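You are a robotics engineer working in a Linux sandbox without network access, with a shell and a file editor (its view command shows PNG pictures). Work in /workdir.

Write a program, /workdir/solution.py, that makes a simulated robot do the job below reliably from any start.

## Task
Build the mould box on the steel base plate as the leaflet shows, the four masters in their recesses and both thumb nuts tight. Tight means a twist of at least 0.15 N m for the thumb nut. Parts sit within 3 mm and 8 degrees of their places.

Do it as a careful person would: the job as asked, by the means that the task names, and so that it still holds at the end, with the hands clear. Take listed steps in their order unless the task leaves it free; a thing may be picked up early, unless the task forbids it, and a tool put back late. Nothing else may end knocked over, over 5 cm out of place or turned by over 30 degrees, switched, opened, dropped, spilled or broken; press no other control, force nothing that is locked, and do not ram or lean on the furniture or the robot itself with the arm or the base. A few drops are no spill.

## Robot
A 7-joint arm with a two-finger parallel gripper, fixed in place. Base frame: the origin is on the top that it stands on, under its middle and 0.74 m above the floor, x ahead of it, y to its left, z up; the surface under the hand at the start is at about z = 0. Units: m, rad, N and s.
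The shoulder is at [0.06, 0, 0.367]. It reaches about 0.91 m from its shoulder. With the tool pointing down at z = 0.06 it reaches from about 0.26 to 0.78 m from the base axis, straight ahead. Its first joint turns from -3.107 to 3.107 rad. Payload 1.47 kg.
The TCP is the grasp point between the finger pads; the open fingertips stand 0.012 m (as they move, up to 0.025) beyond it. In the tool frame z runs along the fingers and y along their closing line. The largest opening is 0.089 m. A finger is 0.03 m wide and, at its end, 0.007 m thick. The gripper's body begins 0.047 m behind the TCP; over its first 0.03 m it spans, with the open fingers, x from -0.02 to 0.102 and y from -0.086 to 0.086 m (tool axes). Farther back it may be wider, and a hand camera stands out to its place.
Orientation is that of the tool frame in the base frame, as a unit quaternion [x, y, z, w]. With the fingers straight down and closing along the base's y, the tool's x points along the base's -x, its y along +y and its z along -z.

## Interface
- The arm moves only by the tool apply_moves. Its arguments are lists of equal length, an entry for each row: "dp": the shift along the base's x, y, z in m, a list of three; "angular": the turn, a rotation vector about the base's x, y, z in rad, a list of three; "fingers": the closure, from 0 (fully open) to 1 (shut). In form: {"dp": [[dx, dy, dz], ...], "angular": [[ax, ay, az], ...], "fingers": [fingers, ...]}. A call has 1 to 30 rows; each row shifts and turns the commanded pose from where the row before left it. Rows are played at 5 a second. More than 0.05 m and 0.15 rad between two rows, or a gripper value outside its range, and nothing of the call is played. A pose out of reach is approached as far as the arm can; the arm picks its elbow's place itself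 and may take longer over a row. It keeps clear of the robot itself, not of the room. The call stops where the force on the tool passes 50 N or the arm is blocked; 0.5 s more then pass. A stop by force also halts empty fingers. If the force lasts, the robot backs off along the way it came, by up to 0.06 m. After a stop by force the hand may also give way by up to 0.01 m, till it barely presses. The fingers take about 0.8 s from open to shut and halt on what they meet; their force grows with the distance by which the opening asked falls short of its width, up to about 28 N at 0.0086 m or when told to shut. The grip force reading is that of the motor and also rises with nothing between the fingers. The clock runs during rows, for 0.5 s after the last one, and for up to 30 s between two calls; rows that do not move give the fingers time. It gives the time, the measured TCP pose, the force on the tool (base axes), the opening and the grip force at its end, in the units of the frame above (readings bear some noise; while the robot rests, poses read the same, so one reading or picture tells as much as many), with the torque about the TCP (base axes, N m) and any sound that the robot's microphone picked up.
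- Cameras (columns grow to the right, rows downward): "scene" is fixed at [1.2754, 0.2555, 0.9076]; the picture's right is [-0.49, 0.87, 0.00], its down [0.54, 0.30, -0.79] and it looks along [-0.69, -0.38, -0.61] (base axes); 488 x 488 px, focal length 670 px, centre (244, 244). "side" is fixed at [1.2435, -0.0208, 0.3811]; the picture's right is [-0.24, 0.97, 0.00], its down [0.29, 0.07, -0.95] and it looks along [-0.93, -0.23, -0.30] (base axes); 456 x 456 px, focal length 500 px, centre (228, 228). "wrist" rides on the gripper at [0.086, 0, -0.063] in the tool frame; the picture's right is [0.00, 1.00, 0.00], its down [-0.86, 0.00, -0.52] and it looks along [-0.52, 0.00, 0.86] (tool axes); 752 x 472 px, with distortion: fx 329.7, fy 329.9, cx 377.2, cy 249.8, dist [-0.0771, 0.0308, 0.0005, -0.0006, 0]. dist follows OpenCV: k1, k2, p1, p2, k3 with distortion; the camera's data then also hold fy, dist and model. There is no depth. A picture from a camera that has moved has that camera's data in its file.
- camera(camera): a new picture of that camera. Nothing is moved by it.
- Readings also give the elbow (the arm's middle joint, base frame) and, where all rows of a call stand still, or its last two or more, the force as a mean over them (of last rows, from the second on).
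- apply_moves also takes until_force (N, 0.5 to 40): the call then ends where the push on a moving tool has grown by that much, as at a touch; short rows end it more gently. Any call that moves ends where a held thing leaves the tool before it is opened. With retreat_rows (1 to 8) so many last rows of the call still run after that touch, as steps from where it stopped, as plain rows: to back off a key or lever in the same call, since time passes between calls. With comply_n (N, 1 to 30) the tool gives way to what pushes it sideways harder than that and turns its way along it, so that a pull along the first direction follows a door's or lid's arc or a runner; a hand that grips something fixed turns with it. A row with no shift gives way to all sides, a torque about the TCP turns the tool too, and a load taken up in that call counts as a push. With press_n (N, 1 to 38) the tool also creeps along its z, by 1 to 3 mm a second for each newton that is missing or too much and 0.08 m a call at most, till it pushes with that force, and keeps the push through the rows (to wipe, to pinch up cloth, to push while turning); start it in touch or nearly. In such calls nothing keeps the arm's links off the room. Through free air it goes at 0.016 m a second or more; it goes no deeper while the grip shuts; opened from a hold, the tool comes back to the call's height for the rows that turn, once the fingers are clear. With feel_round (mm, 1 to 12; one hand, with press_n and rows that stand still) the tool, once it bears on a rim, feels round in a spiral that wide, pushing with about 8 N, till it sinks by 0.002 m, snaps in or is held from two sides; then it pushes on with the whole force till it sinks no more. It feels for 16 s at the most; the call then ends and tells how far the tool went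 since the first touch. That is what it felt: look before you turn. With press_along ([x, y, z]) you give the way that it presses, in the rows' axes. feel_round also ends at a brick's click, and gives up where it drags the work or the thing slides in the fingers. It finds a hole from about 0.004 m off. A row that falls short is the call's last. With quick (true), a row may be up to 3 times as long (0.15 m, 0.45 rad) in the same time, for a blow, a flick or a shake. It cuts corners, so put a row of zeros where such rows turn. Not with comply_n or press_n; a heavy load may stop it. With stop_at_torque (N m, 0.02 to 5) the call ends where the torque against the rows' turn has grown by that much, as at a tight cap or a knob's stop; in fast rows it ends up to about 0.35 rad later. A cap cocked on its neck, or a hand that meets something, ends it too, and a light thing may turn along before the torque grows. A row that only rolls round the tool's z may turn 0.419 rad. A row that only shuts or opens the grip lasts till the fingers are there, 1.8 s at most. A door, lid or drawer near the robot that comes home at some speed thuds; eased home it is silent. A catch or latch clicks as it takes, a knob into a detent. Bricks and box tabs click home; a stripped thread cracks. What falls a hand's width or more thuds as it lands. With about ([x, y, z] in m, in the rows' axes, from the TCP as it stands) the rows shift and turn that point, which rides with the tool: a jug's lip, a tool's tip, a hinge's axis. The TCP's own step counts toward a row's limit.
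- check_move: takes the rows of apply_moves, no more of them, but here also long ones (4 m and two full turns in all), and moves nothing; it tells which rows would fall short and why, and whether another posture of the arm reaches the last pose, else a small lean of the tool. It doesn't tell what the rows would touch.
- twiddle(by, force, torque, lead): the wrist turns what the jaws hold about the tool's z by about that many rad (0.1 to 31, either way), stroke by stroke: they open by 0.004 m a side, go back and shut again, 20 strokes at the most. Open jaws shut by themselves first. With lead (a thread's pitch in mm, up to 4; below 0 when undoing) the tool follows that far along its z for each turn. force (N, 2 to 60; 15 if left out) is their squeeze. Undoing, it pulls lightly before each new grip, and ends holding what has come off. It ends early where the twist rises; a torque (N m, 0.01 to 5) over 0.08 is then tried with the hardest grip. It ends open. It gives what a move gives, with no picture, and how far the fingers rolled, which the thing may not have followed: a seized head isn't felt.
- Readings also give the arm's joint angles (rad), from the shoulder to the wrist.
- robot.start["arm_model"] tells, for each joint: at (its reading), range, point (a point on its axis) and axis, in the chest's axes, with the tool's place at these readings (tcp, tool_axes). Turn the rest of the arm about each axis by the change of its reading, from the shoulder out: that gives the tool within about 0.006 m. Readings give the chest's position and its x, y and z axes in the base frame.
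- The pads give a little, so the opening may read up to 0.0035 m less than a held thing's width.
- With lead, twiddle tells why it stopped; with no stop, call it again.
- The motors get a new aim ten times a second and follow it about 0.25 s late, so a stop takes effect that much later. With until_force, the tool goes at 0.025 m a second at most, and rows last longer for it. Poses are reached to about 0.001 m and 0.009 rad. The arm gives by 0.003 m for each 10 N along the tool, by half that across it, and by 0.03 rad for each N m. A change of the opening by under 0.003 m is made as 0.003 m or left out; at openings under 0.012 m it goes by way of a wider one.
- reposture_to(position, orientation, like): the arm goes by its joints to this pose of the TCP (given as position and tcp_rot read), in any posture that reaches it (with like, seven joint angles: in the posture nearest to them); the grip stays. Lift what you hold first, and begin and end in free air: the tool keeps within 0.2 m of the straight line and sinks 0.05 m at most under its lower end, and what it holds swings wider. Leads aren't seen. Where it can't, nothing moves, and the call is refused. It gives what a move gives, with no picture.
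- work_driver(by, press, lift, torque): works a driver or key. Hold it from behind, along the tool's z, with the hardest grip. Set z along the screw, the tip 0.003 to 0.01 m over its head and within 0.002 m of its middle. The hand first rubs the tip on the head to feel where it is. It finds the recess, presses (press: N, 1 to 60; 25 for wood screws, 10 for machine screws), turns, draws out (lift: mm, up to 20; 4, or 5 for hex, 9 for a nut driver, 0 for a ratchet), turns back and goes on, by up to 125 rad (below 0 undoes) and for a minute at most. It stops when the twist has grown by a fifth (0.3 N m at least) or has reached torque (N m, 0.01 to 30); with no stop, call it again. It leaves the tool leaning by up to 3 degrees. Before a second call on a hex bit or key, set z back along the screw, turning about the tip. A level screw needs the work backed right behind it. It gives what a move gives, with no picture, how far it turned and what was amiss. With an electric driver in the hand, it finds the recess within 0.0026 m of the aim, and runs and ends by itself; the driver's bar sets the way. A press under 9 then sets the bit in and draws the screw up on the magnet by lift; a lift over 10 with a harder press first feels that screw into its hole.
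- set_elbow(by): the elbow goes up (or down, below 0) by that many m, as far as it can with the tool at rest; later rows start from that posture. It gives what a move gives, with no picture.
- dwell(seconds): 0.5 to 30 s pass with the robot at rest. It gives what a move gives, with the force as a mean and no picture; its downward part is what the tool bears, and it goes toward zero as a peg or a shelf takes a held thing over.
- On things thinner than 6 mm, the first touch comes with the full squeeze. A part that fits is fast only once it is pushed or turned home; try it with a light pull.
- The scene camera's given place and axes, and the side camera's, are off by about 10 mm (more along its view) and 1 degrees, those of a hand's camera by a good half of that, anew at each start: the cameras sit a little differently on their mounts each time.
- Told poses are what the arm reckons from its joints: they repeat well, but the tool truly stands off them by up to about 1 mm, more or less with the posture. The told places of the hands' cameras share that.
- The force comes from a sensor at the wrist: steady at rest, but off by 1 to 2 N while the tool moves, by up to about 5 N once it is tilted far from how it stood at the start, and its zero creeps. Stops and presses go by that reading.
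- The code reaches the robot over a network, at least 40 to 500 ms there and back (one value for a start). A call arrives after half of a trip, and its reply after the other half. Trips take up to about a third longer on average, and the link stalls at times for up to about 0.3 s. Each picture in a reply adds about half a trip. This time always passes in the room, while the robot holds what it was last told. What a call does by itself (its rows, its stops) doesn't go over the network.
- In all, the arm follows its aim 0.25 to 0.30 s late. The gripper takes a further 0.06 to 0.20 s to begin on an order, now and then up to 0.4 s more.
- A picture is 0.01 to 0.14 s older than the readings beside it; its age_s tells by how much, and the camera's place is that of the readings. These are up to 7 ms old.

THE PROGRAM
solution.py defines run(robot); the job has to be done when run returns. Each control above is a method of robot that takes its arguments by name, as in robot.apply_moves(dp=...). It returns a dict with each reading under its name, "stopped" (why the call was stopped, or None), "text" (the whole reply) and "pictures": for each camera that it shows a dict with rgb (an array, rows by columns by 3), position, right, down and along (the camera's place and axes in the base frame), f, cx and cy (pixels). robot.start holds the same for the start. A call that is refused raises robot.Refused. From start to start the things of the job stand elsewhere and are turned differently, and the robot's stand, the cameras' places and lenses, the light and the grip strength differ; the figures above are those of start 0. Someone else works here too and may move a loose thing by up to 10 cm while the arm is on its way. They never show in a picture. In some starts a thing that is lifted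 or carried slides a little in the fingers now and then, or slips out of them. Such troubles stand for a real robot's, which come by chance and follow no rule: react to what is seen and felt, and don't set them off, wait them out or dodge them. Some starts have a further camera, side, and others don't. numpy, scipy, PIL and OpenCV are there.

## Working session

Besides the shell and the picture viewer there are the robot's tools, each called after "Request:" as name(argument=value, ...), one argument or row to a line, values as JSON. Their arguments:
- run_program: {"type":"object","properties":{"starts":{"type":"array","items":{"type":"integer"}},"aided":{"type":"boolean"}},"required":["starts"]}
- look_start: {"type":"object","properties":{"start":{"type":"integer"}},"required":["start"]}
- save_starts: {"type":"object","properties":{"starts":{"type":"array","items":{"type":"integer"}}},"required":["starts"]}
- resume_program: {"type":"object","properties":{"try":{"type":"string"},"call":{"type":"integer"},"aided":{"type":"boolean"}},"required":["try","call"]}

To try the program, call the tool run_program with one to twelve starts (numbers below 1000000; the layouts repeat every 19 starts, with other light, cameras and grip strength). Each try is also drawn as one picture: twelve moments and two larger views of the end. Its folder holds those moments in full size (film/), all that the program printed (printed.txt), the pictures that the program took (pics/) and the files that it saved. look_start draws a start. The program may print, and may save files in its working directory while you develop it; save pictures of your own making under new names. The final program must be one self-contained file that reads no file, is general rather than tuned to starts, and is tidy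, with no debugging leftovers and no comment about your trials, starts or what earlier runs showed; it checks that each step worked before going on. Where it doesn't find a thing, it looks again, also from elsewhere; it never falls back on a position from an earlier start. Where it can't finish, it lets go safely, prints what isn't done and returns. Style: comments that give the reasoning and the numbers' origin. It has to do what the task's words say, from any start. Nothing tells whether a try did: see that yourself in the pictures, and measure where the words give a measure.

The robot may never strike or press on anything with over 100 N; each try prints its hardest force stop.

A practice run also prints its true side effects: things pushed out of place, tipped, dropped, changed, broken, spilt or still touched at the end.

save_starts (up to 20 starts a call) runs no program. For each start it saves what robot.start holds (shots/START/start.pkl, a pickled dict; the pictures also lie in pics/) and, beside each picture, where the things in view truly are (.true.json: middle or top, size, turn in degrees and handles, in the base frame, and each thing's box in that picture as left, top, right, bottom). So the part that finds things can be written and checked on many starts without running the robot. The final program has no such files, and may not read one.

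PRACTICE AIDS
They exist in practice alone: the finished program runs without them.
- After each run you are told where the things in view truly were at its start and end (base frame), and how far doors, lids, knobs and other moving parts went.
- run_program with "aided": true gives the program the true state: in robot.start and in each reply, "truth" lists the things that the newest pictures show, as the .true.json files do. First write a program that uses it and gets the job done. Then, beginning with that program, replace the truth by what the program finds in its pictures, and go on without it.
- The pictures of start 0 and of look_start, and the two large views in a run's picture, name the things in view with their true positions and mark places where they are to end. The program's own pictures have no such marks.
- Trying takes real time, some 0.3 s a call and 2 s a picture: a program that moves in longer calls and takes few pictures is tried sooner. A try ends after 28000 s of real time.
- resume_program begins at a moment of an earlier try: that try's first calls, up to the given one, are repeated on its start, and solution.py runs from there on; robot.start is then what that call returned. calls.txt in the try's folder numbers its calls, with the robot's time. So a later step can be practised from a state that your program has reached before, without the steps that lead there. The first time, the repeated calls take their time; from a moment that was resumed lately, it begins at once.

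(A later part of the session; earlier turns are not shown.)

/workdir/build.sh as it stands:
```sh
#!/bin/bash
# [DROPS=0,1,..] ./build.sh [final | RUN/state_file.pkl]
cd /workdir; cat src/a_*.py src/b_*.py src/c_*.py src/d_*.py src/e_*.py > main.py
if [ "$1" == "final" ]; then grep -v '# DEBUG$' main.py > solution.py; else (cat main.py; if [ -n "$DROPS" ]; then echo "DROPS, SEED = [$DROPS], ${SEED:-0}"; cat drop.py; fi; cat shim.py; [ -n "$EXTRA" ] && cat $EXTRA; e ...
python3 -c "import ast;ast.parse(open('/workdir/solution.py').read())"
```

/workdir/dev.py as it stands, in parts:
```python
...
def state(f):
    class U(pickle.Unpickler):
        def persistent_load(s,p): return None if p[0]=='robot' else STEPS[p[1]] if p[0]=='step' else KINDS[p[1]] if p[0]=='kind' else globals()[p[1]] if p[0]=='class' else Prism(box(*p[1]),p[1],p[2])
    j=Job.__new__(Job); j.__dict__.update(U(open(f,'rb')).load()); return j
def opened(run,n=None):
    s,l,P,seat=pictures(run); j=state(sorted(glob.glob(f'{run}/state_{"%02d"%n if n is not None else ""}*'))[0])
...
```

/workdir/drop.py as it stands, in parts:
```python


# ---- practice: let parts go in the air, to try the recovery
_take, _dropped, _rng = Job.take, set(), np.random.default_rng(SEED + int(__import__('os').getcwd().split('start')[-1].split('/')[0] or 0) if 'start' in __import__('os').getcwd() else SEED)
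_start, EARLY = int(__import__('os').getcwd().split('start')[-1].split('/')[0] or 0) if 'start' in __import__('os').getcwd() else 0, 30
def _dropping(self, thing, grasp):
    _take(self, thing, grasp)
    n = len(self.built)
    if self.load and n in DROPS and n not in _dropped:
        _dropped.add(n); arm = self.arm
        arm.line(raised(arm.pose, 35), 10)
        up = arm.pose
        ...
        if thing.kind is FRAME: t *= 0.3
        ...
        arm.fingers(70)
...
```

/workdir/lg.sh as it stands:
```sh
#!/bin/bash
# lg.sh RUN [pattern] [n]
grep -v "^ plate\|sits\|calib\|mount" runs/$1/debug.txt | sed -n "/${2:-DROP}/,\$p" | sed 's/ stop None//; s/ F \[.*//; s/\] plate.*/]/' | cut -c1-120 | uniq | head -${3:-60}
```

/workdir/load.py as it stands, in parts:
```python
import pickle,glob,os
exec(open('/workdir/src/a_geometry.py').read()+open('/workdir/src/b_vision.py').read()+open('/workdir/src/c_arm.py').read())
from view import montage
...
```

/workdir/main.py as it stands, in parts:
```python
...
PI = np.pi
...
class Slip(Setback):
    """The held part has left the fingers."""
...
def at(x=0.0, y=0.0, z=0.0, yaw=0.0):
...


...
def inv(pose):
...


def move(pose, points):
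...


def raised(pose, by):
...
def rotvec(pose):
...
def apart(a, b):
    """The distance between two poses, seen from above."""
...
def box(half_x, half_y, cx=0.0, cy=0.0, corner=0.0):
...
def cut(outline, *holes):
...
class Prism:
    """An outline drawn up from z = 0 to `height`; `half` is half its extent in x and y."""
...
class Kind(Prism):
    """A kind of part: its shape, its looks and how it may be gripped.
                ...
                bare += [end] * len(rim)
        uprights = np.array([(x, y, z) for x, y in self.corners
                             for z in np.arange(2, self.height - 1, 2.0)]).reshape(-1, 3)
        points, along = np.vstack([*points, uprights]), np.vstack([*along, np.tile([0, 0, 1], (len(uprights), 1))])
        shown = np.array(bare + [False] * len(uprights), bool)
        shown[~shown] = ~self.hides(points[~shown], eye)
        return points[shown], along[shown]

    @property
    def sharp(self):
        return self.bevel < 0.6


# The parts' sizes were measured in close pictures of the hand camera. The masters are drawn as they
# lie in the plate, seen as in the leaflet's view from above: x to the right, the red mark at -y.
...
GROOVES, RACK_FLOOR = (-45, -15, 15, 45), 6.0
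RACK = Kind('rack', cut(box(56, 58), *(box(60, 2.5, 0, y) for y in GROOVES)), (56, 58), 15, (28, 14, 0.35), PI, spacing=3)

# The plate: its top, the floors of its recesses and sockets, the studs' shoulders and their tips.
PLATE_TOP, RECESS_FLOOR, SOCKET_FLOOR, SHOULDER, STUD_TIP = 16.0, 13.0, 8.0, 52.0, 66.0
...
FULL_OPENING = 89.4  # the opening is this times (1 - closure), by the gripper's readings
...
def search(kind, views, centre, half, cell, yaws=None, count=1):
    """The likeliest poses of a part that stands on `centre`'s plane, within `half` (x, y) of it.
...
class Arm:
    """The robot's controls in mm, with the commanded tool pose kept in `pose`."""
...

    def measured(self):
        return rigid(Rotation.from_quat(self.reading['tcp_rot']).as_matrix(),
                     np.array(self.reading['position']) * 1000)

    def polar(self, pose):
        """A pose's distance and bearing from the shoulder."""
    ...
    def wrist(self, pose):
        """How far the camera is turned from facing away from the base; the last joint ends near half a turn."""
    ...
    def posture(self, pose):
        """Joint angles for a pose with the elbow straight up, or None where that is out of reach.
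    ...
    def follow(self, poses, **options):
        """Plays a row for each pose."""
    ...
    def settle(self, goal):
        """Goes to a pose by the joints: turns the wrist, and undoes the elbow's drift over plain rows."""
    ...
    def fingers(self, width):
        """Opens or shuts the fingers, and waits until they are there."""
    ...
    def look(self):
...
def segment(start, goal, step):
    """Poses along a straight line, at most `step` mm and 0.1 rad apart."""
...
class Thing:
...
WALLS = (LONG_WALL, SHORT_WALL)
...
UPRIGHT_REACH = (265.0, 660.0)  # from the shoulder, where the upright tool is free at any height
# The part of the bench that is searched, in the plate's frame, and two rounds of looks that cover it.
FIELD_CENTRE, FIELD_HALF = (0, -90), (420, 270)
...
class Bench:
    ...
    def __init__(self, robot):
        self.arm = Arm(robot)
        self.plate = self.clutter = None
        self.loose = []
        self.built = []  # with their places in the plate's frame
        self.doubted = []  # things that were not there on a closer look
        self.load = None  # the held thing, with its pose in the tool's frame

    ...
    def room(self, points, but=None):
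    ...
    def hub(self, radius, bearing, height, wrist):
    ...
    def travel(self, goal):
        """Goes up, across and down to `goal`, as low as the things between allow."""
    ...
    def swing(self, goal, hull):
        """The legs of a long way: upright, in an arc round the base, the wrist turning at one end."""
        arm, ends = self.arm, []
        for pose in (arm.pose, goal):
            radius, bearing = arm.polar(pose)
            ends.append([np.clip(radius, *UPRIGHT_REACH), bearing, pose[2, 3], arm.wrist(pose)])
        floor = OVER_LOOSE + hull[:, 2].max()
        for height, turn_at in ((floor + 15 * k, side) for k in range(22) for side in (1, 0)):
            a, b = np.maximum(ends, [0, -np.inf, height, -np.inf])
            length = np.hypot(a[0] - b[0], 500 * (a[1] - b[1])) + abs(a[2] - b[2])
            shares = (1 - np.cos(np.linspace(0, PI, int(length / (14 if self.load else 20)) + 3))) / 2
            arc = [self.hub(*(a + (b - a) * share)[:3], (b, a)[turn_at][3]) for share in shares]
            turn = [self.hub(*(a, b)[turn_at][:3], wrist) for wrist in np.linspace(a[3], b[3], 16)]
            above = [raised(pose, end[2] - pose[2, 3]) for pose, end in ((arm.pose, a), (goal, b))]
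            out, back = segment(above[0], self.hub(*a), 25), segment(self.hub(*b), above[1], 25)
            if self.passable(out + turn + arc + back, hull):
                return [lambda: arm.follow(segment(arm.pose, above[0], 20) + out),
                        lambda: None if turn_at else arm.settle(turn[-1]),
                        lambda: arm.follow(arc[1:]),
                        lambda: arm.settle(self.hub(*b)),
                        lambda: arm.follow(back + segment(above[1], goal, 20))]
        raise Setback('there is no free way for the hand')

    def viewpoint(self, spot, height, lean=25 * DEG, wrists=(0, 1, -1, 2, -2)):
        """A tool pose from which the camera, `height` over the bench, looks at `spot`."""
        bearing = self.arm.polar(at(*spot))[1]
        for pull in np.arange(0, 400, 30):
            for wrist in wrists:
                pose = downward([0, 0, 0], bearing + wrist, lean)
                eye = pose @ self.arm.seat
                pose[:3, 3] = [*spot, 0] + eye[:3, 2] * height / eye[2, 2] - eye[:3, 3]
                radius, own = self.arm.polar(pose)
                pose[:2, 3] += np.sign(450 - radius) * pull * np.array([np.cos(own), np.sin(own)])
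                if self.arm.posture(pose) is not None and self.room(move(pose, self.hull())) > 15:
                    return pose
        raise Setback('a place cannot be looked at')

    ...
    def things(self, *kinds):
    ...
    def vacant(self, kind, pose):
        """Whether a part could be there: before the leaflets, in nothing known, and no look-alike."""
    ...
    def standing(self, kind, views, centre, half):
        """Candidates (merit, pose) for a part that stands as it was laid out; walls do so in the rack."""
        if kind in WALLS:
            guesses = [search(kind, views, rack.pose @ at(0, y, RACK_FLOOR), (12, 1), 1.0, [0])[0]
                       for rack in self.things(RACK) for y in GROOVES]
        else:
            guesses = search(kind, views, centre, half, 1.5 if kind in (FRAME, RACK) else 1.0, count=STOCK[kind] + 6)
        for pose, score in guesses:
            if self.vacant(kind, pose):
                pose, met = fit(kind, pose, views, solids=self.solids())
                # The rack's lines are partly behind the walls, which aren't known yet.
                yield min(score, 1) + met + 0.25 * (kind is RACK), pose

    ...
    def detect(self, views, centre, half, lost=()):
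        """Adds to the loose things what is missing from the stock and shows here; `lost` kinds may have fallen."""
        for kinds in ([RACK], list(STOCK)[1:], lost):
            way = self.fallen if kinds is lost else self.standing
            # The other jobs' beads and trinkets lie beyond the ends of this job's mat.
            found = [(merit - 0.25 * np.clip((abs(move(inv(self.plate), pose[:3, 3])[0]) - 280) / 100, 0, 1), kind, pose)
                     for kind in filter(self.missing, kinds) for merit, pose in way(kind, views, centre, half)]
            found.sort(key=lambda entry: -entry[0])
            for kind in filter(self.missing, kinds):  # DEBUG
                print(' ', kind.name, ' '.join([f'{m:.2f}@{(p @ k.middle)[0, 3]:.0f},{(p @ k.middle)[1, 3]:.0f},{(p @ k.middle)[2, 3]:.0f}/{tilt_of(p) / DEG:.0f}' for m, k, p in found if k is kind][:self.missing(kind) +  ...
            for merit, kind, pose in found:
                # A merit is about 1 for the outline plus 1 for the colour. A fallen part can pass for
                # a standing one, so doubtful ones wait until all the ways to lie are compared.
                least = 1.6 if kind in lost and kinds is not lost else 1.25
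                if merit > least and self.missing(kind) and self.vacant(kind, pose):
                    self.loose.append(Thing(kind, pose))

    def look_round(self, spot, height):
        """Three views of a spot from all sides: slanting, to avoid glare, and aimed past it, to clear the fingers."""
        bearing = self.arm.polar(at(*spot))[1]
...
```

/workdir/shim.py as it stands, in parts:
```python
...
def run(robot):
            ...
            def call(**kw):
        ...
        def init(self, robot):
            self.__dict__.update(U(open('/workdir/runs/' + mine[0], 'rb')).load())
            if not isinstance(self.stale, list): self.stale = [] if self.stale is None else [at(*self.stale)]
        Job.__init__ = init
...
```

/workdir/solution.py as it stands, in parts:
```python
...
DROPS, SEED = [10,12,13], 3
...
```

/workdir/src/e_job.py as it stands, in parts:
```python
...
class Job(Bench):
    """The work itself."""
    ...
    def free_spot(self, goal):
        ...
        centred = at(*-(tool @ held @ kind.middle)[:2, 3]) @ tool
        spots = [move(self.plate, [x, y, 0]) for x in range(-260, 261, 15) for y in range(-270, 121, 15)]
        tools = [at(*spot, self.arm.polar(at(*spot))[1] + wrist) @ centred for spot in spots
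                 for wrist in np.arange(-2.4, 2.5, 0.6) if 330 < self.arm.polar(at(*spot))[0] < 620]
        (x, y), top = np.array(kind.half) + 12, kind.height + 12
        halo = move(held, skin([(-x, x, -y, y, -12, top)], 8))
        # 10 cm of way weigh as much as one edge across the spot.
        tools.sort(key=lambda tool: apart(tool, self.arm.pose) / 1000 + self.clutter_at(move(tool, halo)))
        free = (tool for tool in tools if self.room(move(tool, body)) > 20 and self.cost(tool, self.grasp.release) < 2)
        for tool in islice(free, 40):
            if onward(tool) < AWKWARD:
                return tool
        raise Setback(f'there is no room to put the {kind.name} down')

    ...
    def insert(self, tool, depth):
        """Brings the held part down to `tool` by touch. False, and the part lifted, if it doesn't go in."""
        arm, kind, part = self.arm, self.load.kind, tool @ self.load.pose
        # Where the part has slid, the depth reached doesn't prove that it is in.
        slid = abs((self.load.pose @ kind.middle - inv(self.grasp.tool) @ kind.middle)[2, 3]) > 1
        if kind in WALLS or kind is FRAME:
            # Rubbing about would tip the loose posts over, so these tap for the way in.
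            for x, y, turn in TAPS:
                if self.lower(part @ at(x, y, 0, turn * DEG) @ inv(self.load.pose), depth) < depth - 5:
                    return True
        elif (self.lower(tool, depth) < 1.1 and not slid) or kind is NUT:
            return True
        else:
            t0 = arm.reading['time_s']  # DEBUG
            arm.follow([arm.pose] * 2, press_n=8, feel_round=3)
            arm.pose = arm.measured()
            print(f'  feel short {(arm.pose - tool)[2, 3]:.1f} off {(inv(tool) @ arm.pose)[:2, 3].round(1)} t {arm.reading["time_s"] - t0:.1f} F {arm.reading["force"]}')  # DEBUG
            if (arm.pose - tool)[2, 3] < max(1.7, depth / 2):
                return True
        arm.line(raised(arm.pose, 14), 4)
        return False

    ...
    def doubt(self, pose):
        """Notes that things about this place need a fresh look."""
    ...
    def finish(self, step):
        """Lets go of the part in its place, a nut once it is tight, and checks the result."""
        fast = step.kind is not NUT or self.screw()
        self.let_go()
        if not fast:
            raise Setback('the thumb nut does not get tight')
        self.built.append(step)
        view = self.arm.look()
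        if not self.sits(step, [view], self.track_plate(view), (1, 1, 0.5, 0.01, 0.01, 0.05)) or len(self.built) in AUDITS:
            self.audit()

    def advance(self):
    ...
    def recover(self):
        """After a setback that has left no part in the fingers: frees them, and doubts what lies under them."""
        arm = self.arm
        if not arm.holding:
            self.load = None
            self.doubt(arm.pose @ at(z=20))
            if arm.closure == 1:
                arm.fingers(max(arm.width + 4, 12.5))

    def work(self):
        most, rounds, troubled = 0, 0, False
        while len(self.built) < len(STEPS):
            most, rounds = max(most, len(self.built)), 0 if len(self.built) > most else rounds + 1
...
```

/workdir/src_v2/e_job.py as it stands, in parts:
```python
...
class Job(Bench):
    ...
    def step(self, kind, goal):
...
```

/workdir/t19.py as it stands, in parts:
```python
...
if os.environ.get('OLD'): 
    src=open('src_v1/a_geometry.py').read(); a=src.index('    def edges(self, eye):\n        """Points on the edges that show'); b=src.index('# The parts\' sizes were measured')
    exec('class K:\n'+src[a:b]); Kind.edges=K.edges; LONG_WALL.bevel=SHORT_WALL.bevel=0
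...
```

```bash
cd /workdir; ./lg.sh 022_start35 "down 3.5" 26; python3 - <<'EOF'
import pickle,numpy as np
np.set_printoptions(suppress=True,linewidth=200)
s,l=pickle.load(open('runs/022_start35/log.pkl','rb'))
k=0
for i,(n,kw,r) in enumerate(l):
    if isinstance(r,str) and k<1:
        k+=1; p=[x for _,_,x in l[:i] if isinstance(x,dict) and 'position' in x][-1]
        print(i,n,{a:np.round(b,3) for a,b in kw.items()},r,'\nfrom',p['position'],p['tcp_rot'],p['joint angles'],p['time_s'])
s,l=pickle.load(open('runs/022_start36/log.pkl','rb'))
seen={}
for i,(n,kw,r) in enumerate(l):
    if isinstance(r,dict):
        if 'time_s' in r: t=r['time_s']
        for x in r.get('truth') or []:
            if 'bead13' in x['name'] or ('bead' in x['name'] and x['centre'][0]>0.7):
                key=(x['name'],tuple(np.round(x['centre'],2)))
                if key not in seen: seen[key]=1; print(i,t,key)
EOF
grep -B14 -A22 "does not sit" runs/022_start38/debug.txt | grep -v "sits.*\(master\|post\)\| plate"| cut -c1-100 | tail -n +7 | head -22
```

```text
  down 3.5
  rack 1.40@307,-279,8/0 0.72@314,-217,8/0
  long wall 0.76@314,-324,24/0 0.66@310,-236,24/0 0.46@300,-297,24/0
  long wall 1.67@311,-228,17/90 1.67@311,-228,17/90 1.67@311,-228,17/90
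  long wall 0.73@304,-324,24/0 0.68@306,-294,24/0
  long wall 1.65@310,-228,19/90 1.65@310,-228,19/90
  long wall 0.72@302,-325,24/0 0.64@301,-263,24/0
  long wall 1.63@257,-278,19/90 1.62@257,-278,19/90
  rack 1.41@308,-279,8/0 0.76@309,-162,8/0
  long wall 0.67@308,-323,24/0 0.54@307,-237,24/0 0.52@309,-267,24/0
  long wall 1.62@311,-228,17/90 1.62@311,-228,17/90 1.61@311,-228,17/90
  long wall 0.76@307,-324,24/0 0.72@306,-294,24/0
  long wall 1.71@311,-228,17/90 1.71@311,-228,17/90
  long wall 0.71@300,-294,24/0 0.67@297,-324,24/0
  long wall 1.63@257,-278,20/90 1.62@257,-278,20/90
long wall: cost inf t 1486
  near: met 0.50 moved [ 0.2 -0.   0.2] -1.1
  scoop 10.8
  grip 4.0 of 4 err [-0.5 -0.  -0.3]
Trying again: the arm refused a move (it found no way there; nothing moved).
  rests [0.8 0.9 0.9]
  put down at [ 306. -324.    6.] tilt 0 tool 0
Not finished, as the same step keeps failing. Still to be put in: long wall, long wall, clamp frame, thumb nut, thumb nu
813 reposture_to {'position': array([ 0.524, -0.282,  0.135]), 'like': array([-0.546,  0.513,  0.   ,  1.94 ,  0.   ,  0.689, -0.547]), 'orientation': array([1., 0., 0., 0.])} it found no way there; nothing moved 
from [0.5236, -0.2827, 0.1341] [0.833, -0.553, -0.001, 0.0] [-2.861, -0.798, 2.196, 1.883, 0.824, 0.911, 0.096] 1522.7
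54 117.3 ('yellow bead', (np.float64(0.84), np.float64(-0.28), np.float64(0.01)))
58 124.2 ('white bead', (np.float64(0.84), np.float64(-0.34), np.float64(0.01)))
565 1229.4 ('yellow bead', (np.float64(0.87), np.float64(-0.28), np.float64(0.01)))
  rack 2.00@219,-311,7/0 0.97@279,-294,7/0
  short wall 0.75@214,-296,24/0 0.72@206,-268,24/0
  short wall 0.94@247,-335,17/90 0.91@245,-337,7/89
  short wall 0.89@226,-292,24/0 0.67@237,-354,24/0
  short wall 1.79@367,-328,51/31 1.79@367,-328,51/31
  short wall 0.90@218,-264,24/0 0.49@242,-353,24/0
  short wall 1.68@367,-328,51/32 1.68@367,-328,51/32
short wall: cost 3.67 t 1244
  near: met 0.98 moved [ 0.5 -0.   0.3] 0.1
  grip 4.0 of 4 stop None err [ 0.2 -0.2 -0.5] F [0.0, -0.1, 0.4]
  lower short -0.2 err [0.1 0.2] F [0.2, -0.2, 0.8] T [-0.01, 0.02, 0.01]
  sits short wall 0.93 [ 0.3 -0.6 -0. ] [ 0.1 -0.   0.3]
```

View /workdir/runs/022_start36/film.png

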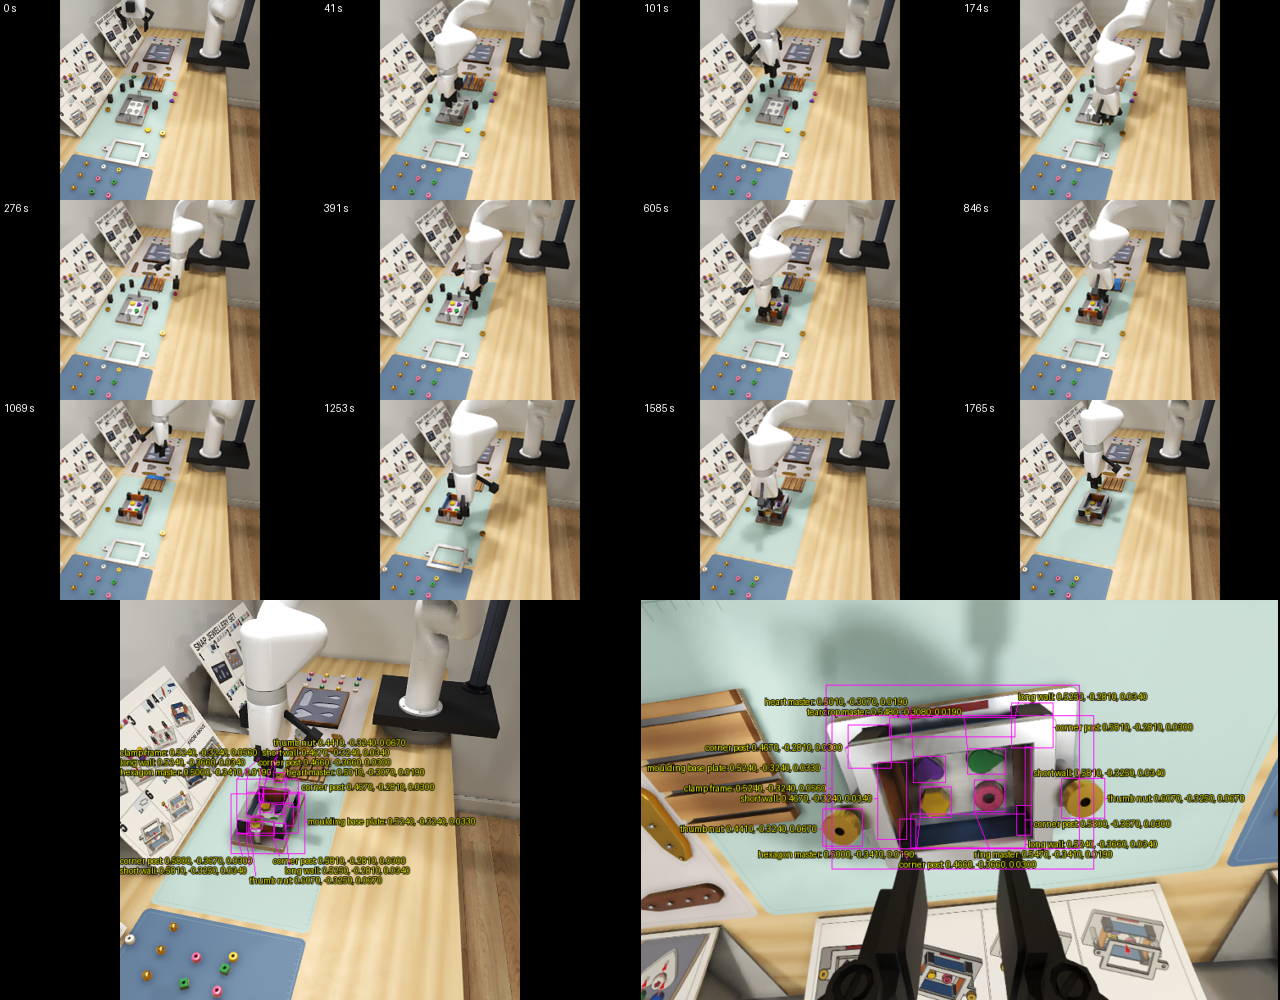

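```bash
cd /workdir; python3 - <<'EOF'
import pickle,glob,numpy as np
from scipy.spatial.transform import Rotation as R
np.set_printoptions(suppress=True,linewidth=200)
s,l=pickle.load(open('runs/022_start35/log.pkl','rb'))
for i,(n,kw,r) in list(enumerate(l))[794:813]:
    if isinstance(r,dict) and 'joint angles' in r and n!='camera': print(i,n[:5],len(kw.get('dp',[])),(np.array(r['position'])*1000).round(),R.from_quat(r['tcp_rot']).as_matrix()[:,2].round(1),np.round(r['joint angles'],1))
print('max |j3| per run'); out=[]
for f in sorted(glob.glob('runs/01[7-9]*/log.pkl')+glob.glob('runs/02*/log.pkl')):
    s,l=pickle.load(open(f,'rb'))
    out.append((f[5:8]+f[14:16],round(max(abs(r['joint angles'][2]) for n,kw,r in l if isinstance(r,dict) and 'joint angles' in r),1),sum(isinstance(r,str) for _,_,r in l)))
print(out)
s,l=pickle.load(open('runs/022_start38/log.pkl','rb')); seen=set()
for i,(n,kw,r) in enumerate(l):
    if isinstance(r,dict):
        if 'time_s' in r: t=r['time_s']
        for x in r.get('truth') or []:
            if 'short wall' in x['name'] and abs(x['centre'][0]-0.367)<0.02:
                key=(tuple(np.round(np.array(x['centre'])*500).astype(int).tolist()),x['tilt']//3)
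                if key not in seen: seen.add(key); print(i,t,x['centre'],x['yaw'],x['tilt'])
EOF
grep -n "wall: cost\|wall.*down\|lower\|scoop" runs/022_start38/debug.txt | sed -n '17,32p' | cut -c1-110
```

```text
795 apply 2 [ 244. -262.  112.] [-0.  0. -1.] [-0.8  0.  -0.1  2.8  0.   0.3 -0. ]
796 apply 4 [ 251. -298.  112.] [-0.  0. -1.] [-0.8  0.1 -0.1  2.7  0.   0.4 -0. ]
797 repos 0 [ 251. -298.  112.] [-0.  0. -1.] [-1.   0.1  0.   2.7 -0.   0.4 -2. ]
798 apply 2 [ 251. -298.  112.] [-0.  0. -1.] [-1.   0.1  0.   2.7 -0.   0.4 -2. ]
800 apply 3 [ 251. -298.  112.] [-0.  0. -1.] [-1.   0.1  0.   2.7 -0.   0.4 -2. ]
801 apply 2 [ 251. -298.  112.] [-0.  0. -1.] [-1.   0.1  0.   2.7 -0.   0.4 -2. ]
802 apply 7 [ 198. -275.   79.] [-0.  0. -1.] [-1.1  0.1 -0.   2.8  0.   0.2 -2.1]
803 repos 0 [ 198. -275.   79.] [ 0.  0. -1.] [-1.1  0.2 -0.   2.8  0.   0.2  0.5]
804 apply 10 [ 198. -276.   60.] [ 0.8 -0.  -0.6] [-2.2  0.5  0.6  2.7  1.4  0.6 -1.5]
806 apply 5 [ 217. -275.   44.] [ 0.8 -0.  -0.6] [-2.2  0.6  0.6  2.6  1.6  0.5 -1.6]
807 apply 10 [ 233. -276.   31.] [ 0.8 -0.  -0.6] [-2.2  0.7  0.6  2.6  1.6  0.5 -1.6]
808 apply 3 [ 234. -276.   34.] [ 0.8 -0.  -0.6] [-2.2  0.7  0.6  2.6  1.6  0.5 -1.6]
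809 apply 12 [ 232. -276.   66.] [ 0.8 -0.  -0.6] [-2.2  0.5  0.7  2.7  1.6  0.6 -1.5]
810 apply 3 [ 232. -276.   66.] [ 0.8 -0.  -0.6] [-2.2  0.5  0.7  2.7  1.6  0.6 -1.5]
811 apply 13 [ 232. -276.  134.] [ 0.  0. -1.] [-2.4 -0.2  1.5  2.7  0.5  0.5  0.2]
812 apply 24 [ 524. -283.  134.] [-0.  0. -1.] [-2.9 -0.8  2.2  1.9  0.8  0.9  0.1]
max |j3| per run
[('01719', 0.9, 0), ('01720', 1.1, 0), ('01721', 0.8, 0), ('01722', 1.1, 0), ('01723', 0.4, 0), ('01724', 0.4, 0), ('01825', 0.7, 0), ('01826', 1.1, 0), ('01827', 0.4, 0), ('01828', 0.7, 0), ('01829', 0.8, 0), ('01830', 0.9, 0), ('01926', 1.1, 0), ('01929', 1.0, 0), ('01931', 1.0, 0), ('01932', 1.2, 0), ('01933', 0.5, 0), ('01934', 0.5, 0), ('02034', 0.6, 0), ('02132', 1.0, 0), ('02235', 2.2, 12), ('02236', 0.8, 0), ('02237', 0.9, 0), ('02238', 2.1, 0)]
352 688.5 [0.38, -0.303, 0.107] -147.0 0
353 691.6 [0.367, -0.326, 0.106] 90.0 0
354 692.7 [0.367, -0.327, 0.086] 90.0 0
356 694.6 [0.366, -0.328, 0.078] 90.0 0
357 698.5 [0.366, -0.328, 0.069] 90.0 0
358 700.2 [0.367, -0.327, 0.05] 89.0 31
439 851.0 [0.367, -0.328, 0.051] 89.0 32
642 1264.2 [0.367, -0.327, 0.07] 89.0 31
643 1266.5 [0.368, -0.312, 0.102] 89.0 0
644 1267.7 [0.367, -0.298, 0.102] 90.0 0
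645 1272.0 [0.367, -0.324, 0.102] -90.0 0
646 1273.1 [0.367, -0.325, 0.082] -90.0 0
647 1273.1 [0.367, -0.324, 0.081] -90.0 0
648 1274.9 [0.366, -0.326, 0.074] -90.0 0
649 1278.5 [0.367, -0.326, 0.065] -90.0 0
650 1283.6 [0.366, -0.326, 0.034] -90.0 0
144:long wall: cost inf t 915
162:long wall: cost inf t 1075
164:  scoop 9.2 F [-0.8, 0.5, 7.2]
167:  lower short 0.3 err [-0.2 -0.6] F [-0.3, 0.0, 1.3] T [0.03, 0.02, 0.0]
191:short wall: cost 3.67 t 1244
195:  lower short -0.2 err [0.1 0.2] F [0.2, -0.2, 0.8] T [-0.01, 0.02, 0.01]
221:  lower short 0.2 err [ 0.4 -0. ] F [-0.3, -0.1, 0.7] T [0.11, 0.06, 0.0]
237:  lower short 6.6 err [-0.8  0.2] F [0.1, 0.3, -0.2] T [0.0, -0.01, 0.01]
273:  lower short 5.9 err [-0.2 -0.5] F [0.9, 0.8, 0.8] T [0.04, 0.04, 0.0]
```

```bash
cd /workdir; grep -n -A9 "^short wall: cost" runs/022_start38/debug.txt | sed -n 1,24p | cut -c1-130; python3 tr.py 022_start38 "short wall" 692 708 | cut -c1-150; cat vw.py | head -20
```

```text
101:short wall: cost 4.49 t 590
102-  near: met 0.88 moved [-0.2 -0.5  0. ] -0.3
103-  grip 4.0 of 4 stop None err [0.4 0.2 0.1] F [0.3, 0.1, 0.6]
104-  held 0.85 [-0.8 -0.4 -0. ] [-0.  -0.   0.2] plate 0.83 [-0.1  0.2  0.2] -0.1
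105-  lower short -0.0 err [ 0.7 -0.8] F [0.1, 0.4, 0.8] T [-0.02, 0.05, 0.0]
106- plate 0.81 [-0.2 -0.   0.2] -0.0
107-  sits short wall 0.95 [ 0.4  0.  -0.1] [-0.3 -0.   0.2]
108-  rack 1.83@219,-312,7/0 0.83@160,-328,7/0
109-  long wall 1.85@231,-355,24/0 1.81@223,-326,24/0 1.03@221,-264,24/0
110-  short wall 1.59@208,-268,24/0 1.18@218,-359,24/0
--
112:short wall: cost 4.80 t 654
113-  near: met 0.73 moved [ 1.3 -1.   0. ] -0.4
114-  grip 4.0 of 4 stop None err [ 0.  -0.5 -0.3] F [0.4, -0.1, 0.3]
115-  held 0.70 [-0.6 -0.4 -0.2] [ 0.  -0.   0.1] plate 0.83 [-0.1 -0.2  0.3] -0.0
116-  lower short 30.9 err [-0.5 -0.7] F [0.1, 0.5, 0.6] T [-0.08, 0.05, 0.0]
117- plate 0.84 [-0.4  0.   0.7] 0.0
118-  sits short wall 0.70 [ 1.6 -0.2 -0.3] [-0.6 -0.1  0. ]
119-  rack 1.90@219,-311,7/0 0.86@158,-327,7/0
120-  long wall 1.90@231,-355,24/0 1.81@223,-325,24/0 0.70@219,-264,24/0
121-long wall: cost 2.32 t 724
--
191:short wall: cost 3.67 t 1244
192-  near: met 0.98 moved [ 0.5 -0.   0.3] 0.1
354 apply 693 [ 366.8 -311.6  108.4] z [-0.  0. -1.] w 4.0 F [0.3, 0.4, 0.0]  ([367.0, -327.0, 86.0], 90.0, 0)
356 apply 695 [ 366.3 -312.3  100.2] z [-0.  0. -1.] w 4.0 F [0.2, 0.0, 0.2]  ([366.0, -328.0, 78.0], 90.0, 0)
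357 apply 698 [ 366.1 -312.4   91.5] z [-0.  0. -1.] w 4.0 F [0.1, 0.5, 0.6] stopped in r ([366.0, -328.0, 69.0], 90.0, 0)
358 apply 700 [ 366.1 -312.4   91.5] z [-0.  0. -1.] w 12.1 F [0.3, 0.4, 0.1]  ([367.0, -327.0, 50.0], 89.0, 31)
359 apply 702 [ 366.5 -311.9  131.1] z [-0.  0. -1.] w 12.1 F [0.4, 0.3, 0.2]  ([367.0, -327.0, 50.0], 89.0, 31)
361 apply 704 [ 366.5 -311.9  130.8] z [-0.  0. -1.] w 12.1 F [0.4, 0.4, 0.4]  ([367.0, -327.0, 50.0], 89.0, 31)
362 apply 707 [ 187.9 -315.7  197.8] z [-0. -0. -1.] w 12.1 F [0.0, 0.4, 0.2]  ([367.0, -327.0, 50.0], 89.0, 31)
exec(open('ev.py').read().split("from multiprocessing")[0])
R={n:(l,p) for n,l,p in pickle.load(open('/tmp/ev.pkl','rb'))}
rows=[]
for n in map(int,sys.argv[1:]):
    r,name,spot,st,P,T=D[n]; j=state(st); kind=KINDS[name]; S=[View(p,j.arm.mount,j.arm.seat,w) for p,w in P]
    mid=lambda th:(th.pose@th.kind.middle)[:3,3]
    T=[t for t in T if min([np.linalg.norm(np.array(t['centre'])*1000-mid(th)) for th in j.things(kind)]+[99])>6]
    c=min((np.array(t['centre'])*1000 for t in T),key=lambda c:np.linalg.norm(c[:2]-spot)); h=90 if 'wall' in name else 36; row=[]
    for v in S:
        u=np.clip(v.project(c).astype(int),0,[751,471]); crop=lambda im,s=1:cv2.resize(cv2.copyMakeBorder(im,h*s,h*s,h*s,h*s,0)[u[1]*s:(u[1]+2*h)*s,u[0]*s:(u[0]+2*h)*s],(150,150),interpolation=cv2.INTER_AREA if s>1 else cv2.INTER_CUBIC)
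        p=R.get(n,(0,None))[1]
        row.append(crop(draw(v,kind,p,sc=2,gamma=1),2) if p is not None and os.environ.get('O') else crop(v.picture['rgb']))
        row.append(np.dstack([crop(np.clip(colour_map(kind,v,[])*127+128,0,255).astype(np.uint8))]*3))
    row=np.hstack(row); cv2.putText(row,str(n),(2,14),0,0.5,(255,0,0),2); rows.append(row)
rows+=[rows[0]*0]*(len(rows)%2)
cv2.imwrite('/tmp/a.png',np.vstack([np.hstack(rows[i:i+2]) for i in range(0,len(rows),2)])[...,::-1])
```

```bash
cd /workdir; python3 tr.py 022_start38 "short wall" 654 692 | cut -c1-140; python3 - <<'EOF'
import glob,re,collections,numpy as np
D=collections.defaultdict(list)
for f in sorted(glob.glob('runs/01[4789]*/debug.txt')+glob.glob('runs/02*/debug.txt')):
    k=None
    for l in open(f):
        m=re.match(r'(\D+): cost',l)
        if m: k=m[1].split()[-1]
        m=re.search(r'lower short (\S+)',l)
        if m: D[k].append(float(m[1]))
for k,v in D.items():
    v=np.array(v); print(k,len(v),'min',np.sort(v)[:3],'>1.1:',np.sort(v[v>1.1]).tolist() if k!='nut' else (v.min(),v.max()))
EOF
```

```text
339 apply 654 [ 241.6 -288.9  197.4] z [ 0. -0. -1.] w 12.1 F [0.4, 0.2, 0.3]  ([208.0, -268.0, 24.0], -165.0, 0)
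341 apply 670 [ 241.7 -288.9  197.4] z [ 0. -0. -1.] w 14.7 F [0.4, 0.2, 0.3]  ([208.0, -268.0, 24.0], -165.0, 0)
342 apply 671 [ 241.7 -288.9  197.4] z [ 0. -0. -1.] w 14.7 F [0.2, 0.2, 0.2]  ([208.0, -268.0, 24.0], -165.0, 0)
343 apply 674 [ 199.4 -291.1   84.8] z [ 0.  0. -1.] w 14.7 F [0.3, 0.3, 0.5]  ([208.0, -268.0, 24.0], -165.0, 0)
344 repos 675 [ 199.2 -291.1   84.7] z [ 0.  0. -1.] w 14.7 F [0.0, 0.2, 0.3]  ([208.0, -268.0, 24.0], -165.0, 0)
345 apply 676 [ 199.2 -291.1   84.7] z [ 0.  0. -1.] w 14.7 F [0.1, 0.1, 0.2]  ([208.0, -268.0, 24.0], -165.0, 0)
347 apply 678 [ 192.3 -271.1   71.1] z [-0.  0. -1.] w 14.7 F [0.4, 0.1, 0.4]  ([208.0, -268.0, 24.0], -165.0, 0)
348 apply 680 [ 192.5 -271.7   46. ] z [-0.  0. -1.] w 14.7 F [0.4, 0.2, 0.5]  ([208.0, -268.0, 24.0], -165.0, 0)
349 apply 681 [ 192.5 -271.8   45.9] z [-0.  0. -1.] w 4.0 F [0.4, -0.1, 0.3]  ([208.0, -268.0, 24.0], -165.0, 0)
350 apply 683 [ 192.2 -271.2   65.9] z [-0.  0. -1.] w 4.0 F [0.2, 0.4, 0.1]  ([207.0, -267.0, 44.0], -165.0, 0)
351 apply 684 [ 192.1 -271.1  128.5] z [-0.  0. -1.] w 4.0 F [0.3, 0.0, 0.1]  ([207.0, -267.0, 107.0], -165.0, 0)
352 apply 688 [ 366.9 -311.2  129.1] z [-0.  0. -1.] w 4.0 F [0.1, 0.2, 0.0]  ([380.0, -303.0, 107.0], -147.0, 0)
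353 repos 692 [ 367.3 -310.9  128.4] z [-0.  0. -1.] w 4.0 F [0.2, 0.3, 0.0]  ([367.0, -326.0, 106.0], 90.0, 0)
master 83 min [-0.6 -0.2 -0.2] >1.1: [1.2, 1.3, 1.3, 1.4, 1.5, 1.6, 1.6, 1.7, 1.8, 1.8, 1.8, 2.0, 2.0, 2.1, 2.1, 2.2, 3.2]
post 76 min [-1.1 -1.  -1. ] >1.1: [5.4, 5.4, 5.5, 5.6, 5.6, 5.9, 6.0, 6.1, 6.1, 6.2, 6.2, 6.2, 6.2, 6.3, 6.3, 6.3, 6.4, 6.4, 6.5, 6.6, 6.6, 6.6, 6.6, 6.6, 6.6, 6.7, 6.8, 6.8, 6.8, 6.8, 6.9, 6.9, 7.0, 7.1, 7.1, 7.3, 7.4, 7.5, 7.5, 8.1]
wall 64 min [-1.  -0.8 -0.6] >1.1: [1.3, 1.4, 4.7, 5.0, 30.9, 32.5, 33.5, 33.7, 37.1]
frame 16 min [-0.6  0.  -0. ] >1.1: [10.5, 12.8, 13.5, 13.5, 13.8]
nut 22 min [4.2 4.3 4.4] >1.1: (np.float64(4.2), np.float64(6.6))
```

```bash
cd /workdir; cat > edit.py <<'EOF'
class F:
    def __init__(s,p): s.p=p; s.s=open(p).read()
    def rep(s,a,b):
        assert s.s.count(a)==1,(s.s.count(a),a); s.s=s.s.replace(a,b); open(s.p,'w').write(s.s)
    def between(s,a,b,new):
        i=s.s.index(a); j=s.s.index(b,i) if b else len(s.s); s.s=s.s[:i]+new+s.s[j:]; open(s.p,'w').write(s.s)
A,B,C,D,E=[F('/workdir/src/'+n+'.py') for n in ('a_geometry','b_vision','c_arm','d_bench','e_job')]
EOF
python3 - <<'EOF'
exec(open('edit.py').read())
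A.between("RACK = Kind('rack'","# The plate: its top",'''

class Rack(Kind):
    def __init__(self):
        super().__init__('rack', cut(box(56, 58), *(box(60, 2.5, 0, y) for y in GROOVES)), (56, 58), 15,
                         (28, 14, 0.35), PI, spacing=3)
        self.floor = Prism(box(*self.half), self.half, RACK_FLOOR)

    def distance(self, points):
        return np.minimum(super().distance(points), self.floor.distance(points))


RACK = Rack()

''')
D.rep("        self.plate = self.clutter = None\n","        self.plate = self.clutter = None\n        self.rack = None  # where it was seen last\n")
D.rep("""        for pose, score in guesses:
            if self.vacant(kind, pose):""","""        if kind is RACK and self.rack is not None:
            # Under a fallen wall it can seem one groove off, so its last place gets the benefit of the doubt.
            guesses += [(pose, score + 0.3) for pose, score in search(kind, views, self.rack, (2, 2), 1.5, [0])]
        for pose, score in guesses:
            if self.vacant(kind, pose):""")
D.rep("""                    self.loose.append(Thing(kind, pose))

    def look_round""","""                    self.loose.append(Thing(kind, pose))
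                    self.rack = pose if kind is RACK else self.rack

    def look_round""")
D.rep("""                        lambda: None if turn_at else arm.settle(turn[-1]),
""","""                        lambda: arm.settle(arc[0]) if not turn_at or abs(arm.swivel) > 0.5 else None,
""")
D.rep("""    def viewpoint(self""","""    def unfold(self):
        \"\"\"Brings back an elbow that has swung far round. With the upper arm upright, the tool hardly moves.\"\"\"
        arm = self.arm
        high = raised(arm.pose, max(0, 200 - arm.pose[2, 3]))
        goal = self.hub(UPRIGHT_ARM, arm.polar(high)[1], high[2, 3], arm.wrist(high))
        arm.follow(segment(arm.pose, high, 15) + segment(high, goal, 15))
        arm.settle(goal)

    def viewpoint(self""")
D.rep("# The part of the bench that is searched","UPRIGHT_ARM = 360.0  # from the shoulder, where the upper arm stands straight up\n# The part of the bench that is searched")
C.rep("""    def measured(self):""","""    @property
    def swivel(self):
        \"\"\"How far the upper arm is turned about itself; 0 with the elbow straight up.\"\"\"
        return self.reading['joint angles'][2]

    def measured(self):""")
E.rep("""                arm.fingers(max(arm.width + 4, 12.5))

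""","""                arm.fingers(max(arm.width + 4, 12.5))
        if abs(arm.swivel) > 1.3:
            self.unfold()

""")
E.rep("\"\"\"After a setback that has left no part in the fingers: frees them, and doubts what lies under them.\"\"\"","\"\"\"After a setback: frees fingers that hold no part, doubts what lies under them, and rights the arm.\"\"\"")
E.rep("depth) < depth - 5:\n","depth) < depth / 2:\n")
E.rep("self.room(move(tool, body)) > 20 and","self.room(move(tool, halo)) > 8 and")
E.rep("""        self.built.append(step)
        view = self.arm.look()
""","""        self.built.append(step)
        if step.kind in WALLS:  # from straight above, one that hangs askew in its slots would look right
            self.travel(raised(self.arm.pose, 20) @ at(y=40))
        view = self.arm.look()
""")
s=open('shim.py').read().replace("            if not isinstance(self.stale, list)","            self.__dict__.setdefault('rack', next((t.pose for t in self.things(RACK)), None))\n            if not isinstance(self.stale, list)"); open('shim.py','w').write(s)
s=open('dev.py').read().replace("; return j\n","; j.__dict__.setdefault('rack',None); return j\n",1); open('dev.py','w').write(s)
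EOF
./build.sh; python3 - <<'EOF'
exec(open('/workdir/dev.py').read())
j=state(sorted(glob.glob('runs/022_start35/state_10*'))[-1])
for z in (130,200,300): print([ (r,round(j.arm.posture(j.hub(r,-0.5,z,0))[1],2)) for r in (300,330,360,390)])
print([os.path.basename(f)[6:-4] for f in sorted(glob.glob('runs/022_start35/state_10*'))])
EOF
```

```text
[(300, np.float64(-0.1)), (330, np.float64(-0.02)), (360, np.float64(0.06)), (390, np.float64(0.14))]
[(300, np.float64(-0.36)), (330, np.float64(-0.25)), (360, np.float64(-0.15)), (390, np.float64(-0.05))]
[(300, np.float64(-0.57)), (330, np.float64(-0.45)), (360, np.float64(-0.34)), (390, np.float64(-0.23))]
['10_call0467', '10_call0496', '10_call0538', '10_call0600', '10_call0710', '10_call0814', '10_call0817', '10_call0820', '10_call0823', '10_call0826', '10_call0829', '10_call0832', '10_call0835', '10_call0838', '10_call0841']
```

```bash
cd /workdir; python3 - <<'EOF'
exec(open('edit.py').read())
D.rep("UPRIGHT_ARM = 360.0  # from the shoulder, where the upper arm stands straight up","UPRIGHT_ARM = (405.0, 200.0)  # the tool's reach and height at which the upper arm stands straight up")
D.rep("""        high = raised(arm.pose, max(0, 200 - arm.pose[2, 3]))
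        goal = self.hub(UPRIGHT_ARM, arm.polar(high)[1], high[2, 3], arm.wrist(high))
""","""        high = raised(arm.pose, max(0, height - arm.pose[2, 3]))
        goal = self.hub(reach, arm.polar(high)[1], height, arm.wrist(high))
""")
D.rep("""hardly moves.\"\"\"
        arm = self.arm
""","""hardly moves.\"\"\"
        arm, (reach, height) = self.arm, UPRIGHT_ARM
""")
EOF
echo "del STEPS[12:]" > x_walls.py; EXTRA=x_walls.py ./build.sh 022_start35/state_10_call0814.pkl
```

```text
(no output)
```

Request:
resume_program(
  try="022_start35",
  call=814,
  aided=true,
)

```text
start 35: the program ran to its end; ended at 1689 s after 85 calls; force stops 0; side effects: none; picture: runs/023_start35/film.png
truly, at the start (base frame, m): ring master middle [0.529, -0.045, 0.006], turned 47.0 degrees; hexagon master middle [0.518, -0.44, 0.006], turned -155.0 degrees; teardrop master middle [0.611, -0.174, 0.006], turned -125.0 degrees; heart master middle [0.593, -0.425, 0.006], turned 96.0 degrees; corner post middle [0.372, -0.399, 0.022], turned 103.0 degrees; corner post middle [0.495, -0.147, 0.022], turned -144.0 degrees; corner post middle [0.328, -0.142, 0.022], turned 17.0 degrees; corner post middle [0.417, -0.217, 0.022], turned 54.0 degrees; long wall middle [0.307, -0.294, 0.024], turned 178.0 degrees; long wall middle [0.306, -0.324, 0.024], turned 178.0 degrees; short wall middle [0.309, -0.234, 0.024], turned 178.0 degrees; short wall middle [0.308, -0.264, 0.024], turned 178.0 degrees; clamp frame middle [0.736, -0.312, 0.004], turned -103.0 degrees; thumb nut middle [0.484, -0.195, 0.008], turned -74.0 degrees; thumb nut middle [0.79, -0.176, 0.008], turned 8.0 degrees; hair slide middle [0.156, -0.435, 0.006], turned -176.0 degrees
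truly, at the end (base frame, m): ring master middle [0.547, -0.342, 0.019], turned -74.0 degrees; hexagon master middle [0.5, -0.343, 0.019], turned 120.0 degrees; teardrop master middle [0.547, -0.308, 0.019], turned -90.0 degrees; heart master middle [0.501, -0.308, 0.019], turned -179.0 degrees; corner post middle [0.581, -0.368, 0.03], turned -89.0 degrees; corner post middle [0.467, -0.282, 0.03], turned 90.0 degrees; corner post middle [0.581, -0.282, 0.03], turned 0.0 degrees; corner post middle [0.467, -0.368, 0.03], turned 180.0 degrees; long wall middle [0.524, -0.369, 0.034], turned -180.0 degrees; long wall middle [0.524, -0.283, 0.034], turned 180.0 degrees; short wall middle [0.467, -0.326, 0.034], turned 90.0 degrees; short wall middle [0.581, -0.325, 0.034], turned 89.0 degrees; clamp frame middle [0.736, -0.312, 0.004], turned -103.0 degrees; thumb nut middle [0.484, -0.195, 0.008], turned -74.0 degrees; thumb nut middle [0.79, -0.176, 0.008], turned 8.0 degrees; moulding base plate middle [0.524, -0.325, 0.033], turned 180.0 degrees
Trying again: the arm refused a move (it found no way there; nothing moved).
The mould box is built, and both thumb nuts are tight.
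real 220 cpu 24
```

```bash
cd /workdir; cp drop.py drop_old.py; cat > drop.py <<'EOF'


# ---- practice: let parts go on their way, to try the recovery
import os as _os
_start = int(_os.getcwd().split('start')[-1].split('/')[0] or 0) if 'start' in _os.getcwd() else 0
_rng = np.random.default_rng(SEED + _start)
_groups = {0: range(0, 4), 1: range(4, 8), 2: range(8, 12), 3: [12], 4: [13, 14]}
_when = {int(_rng.choice(_groups[g])): (_rng.uniform(0, 1), _rng.uniform(0, 1)) for g in DROPS}
_travel, _follow = Job.travel, Arm.follow
def _going(self, goal):
    n, arm = len(self.built), self.arm
    if not (self.load and n in _when and apart(goal, self.plate) < 130): return _travel(self, goal)
    a, b = _when.pop(n)
    left = b * (110 if a < 0.7 else apart(goal, arm.pose))
    def follow(poses, **options):
        for k, pose in enumerate(poses):
            if apart(pose, goal) <= left and k:
                poses = poses[max(0, k - 26):k + 3] if not k > 26 or not _follow(arm, poses[:k - 26]) else []
                chain = [arm.pose, *poses]; pairs = list(zip(chain, chain[1:])); k = min(k, 26)
                arm.holding = False
                wide = 1 - (self.grasp.width + 12) / FULL_OPENING
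                arm.call('apply_moves', chain[-1], fingers=[1.0 if i < k - 1 else wide for i in range(len(pairs))],
                         dp=[((q[:3, 3] - p[:3, 3]) / 1000).tolist() for p, q in pairs], angular=[rotvec(q @ inv(p)).tolist() for p, q in pairs])
                arm.closure = wide
                print(f'DROP {self.load.kind.name} at {move(inv(self.plate), arm.pose[:3, 3]).round()} t {arm.reading["time_s"]:.0f}')
                raise Slip(f'dropped {self.load.kind.name}')
        return _follow(arm, poses, **options)
    arm.follow = follow
    try: _travel(self, goal)
    finally: del arm.follow
Job.travel = _going
EOF
cat > sm.sh <<'EOF'
#!/bin/bash
# sm.sh BATCH : one line per event
for d in /workdir/runs/$1_start*; do echo "== $(basename $d): $(grep -h '^DROP\|^Trying\|^Not\|^The\|awkward\|drag \|scoop\|put down' $d/debug.txt | grep -v 'again: dropped' | sed 's/^Trying again: the //; s/^ *//; s/ F \[.*//; s/put down at.*/down/; s/ of [0-9]*$//; s/The mould.*/OK/; s/  */ /g; s/Still to.*//; s/\. /./g' | uniq -c | sed 's/^ *1 //; s/^ *//' | tr '\n' '|' | cut -c1-${2:-700})"; done
EOF
chmod +x sm.sh; DROPS=0,1,2,3,4 SEED=1 ./build.sh
```

```text
(no output)
```

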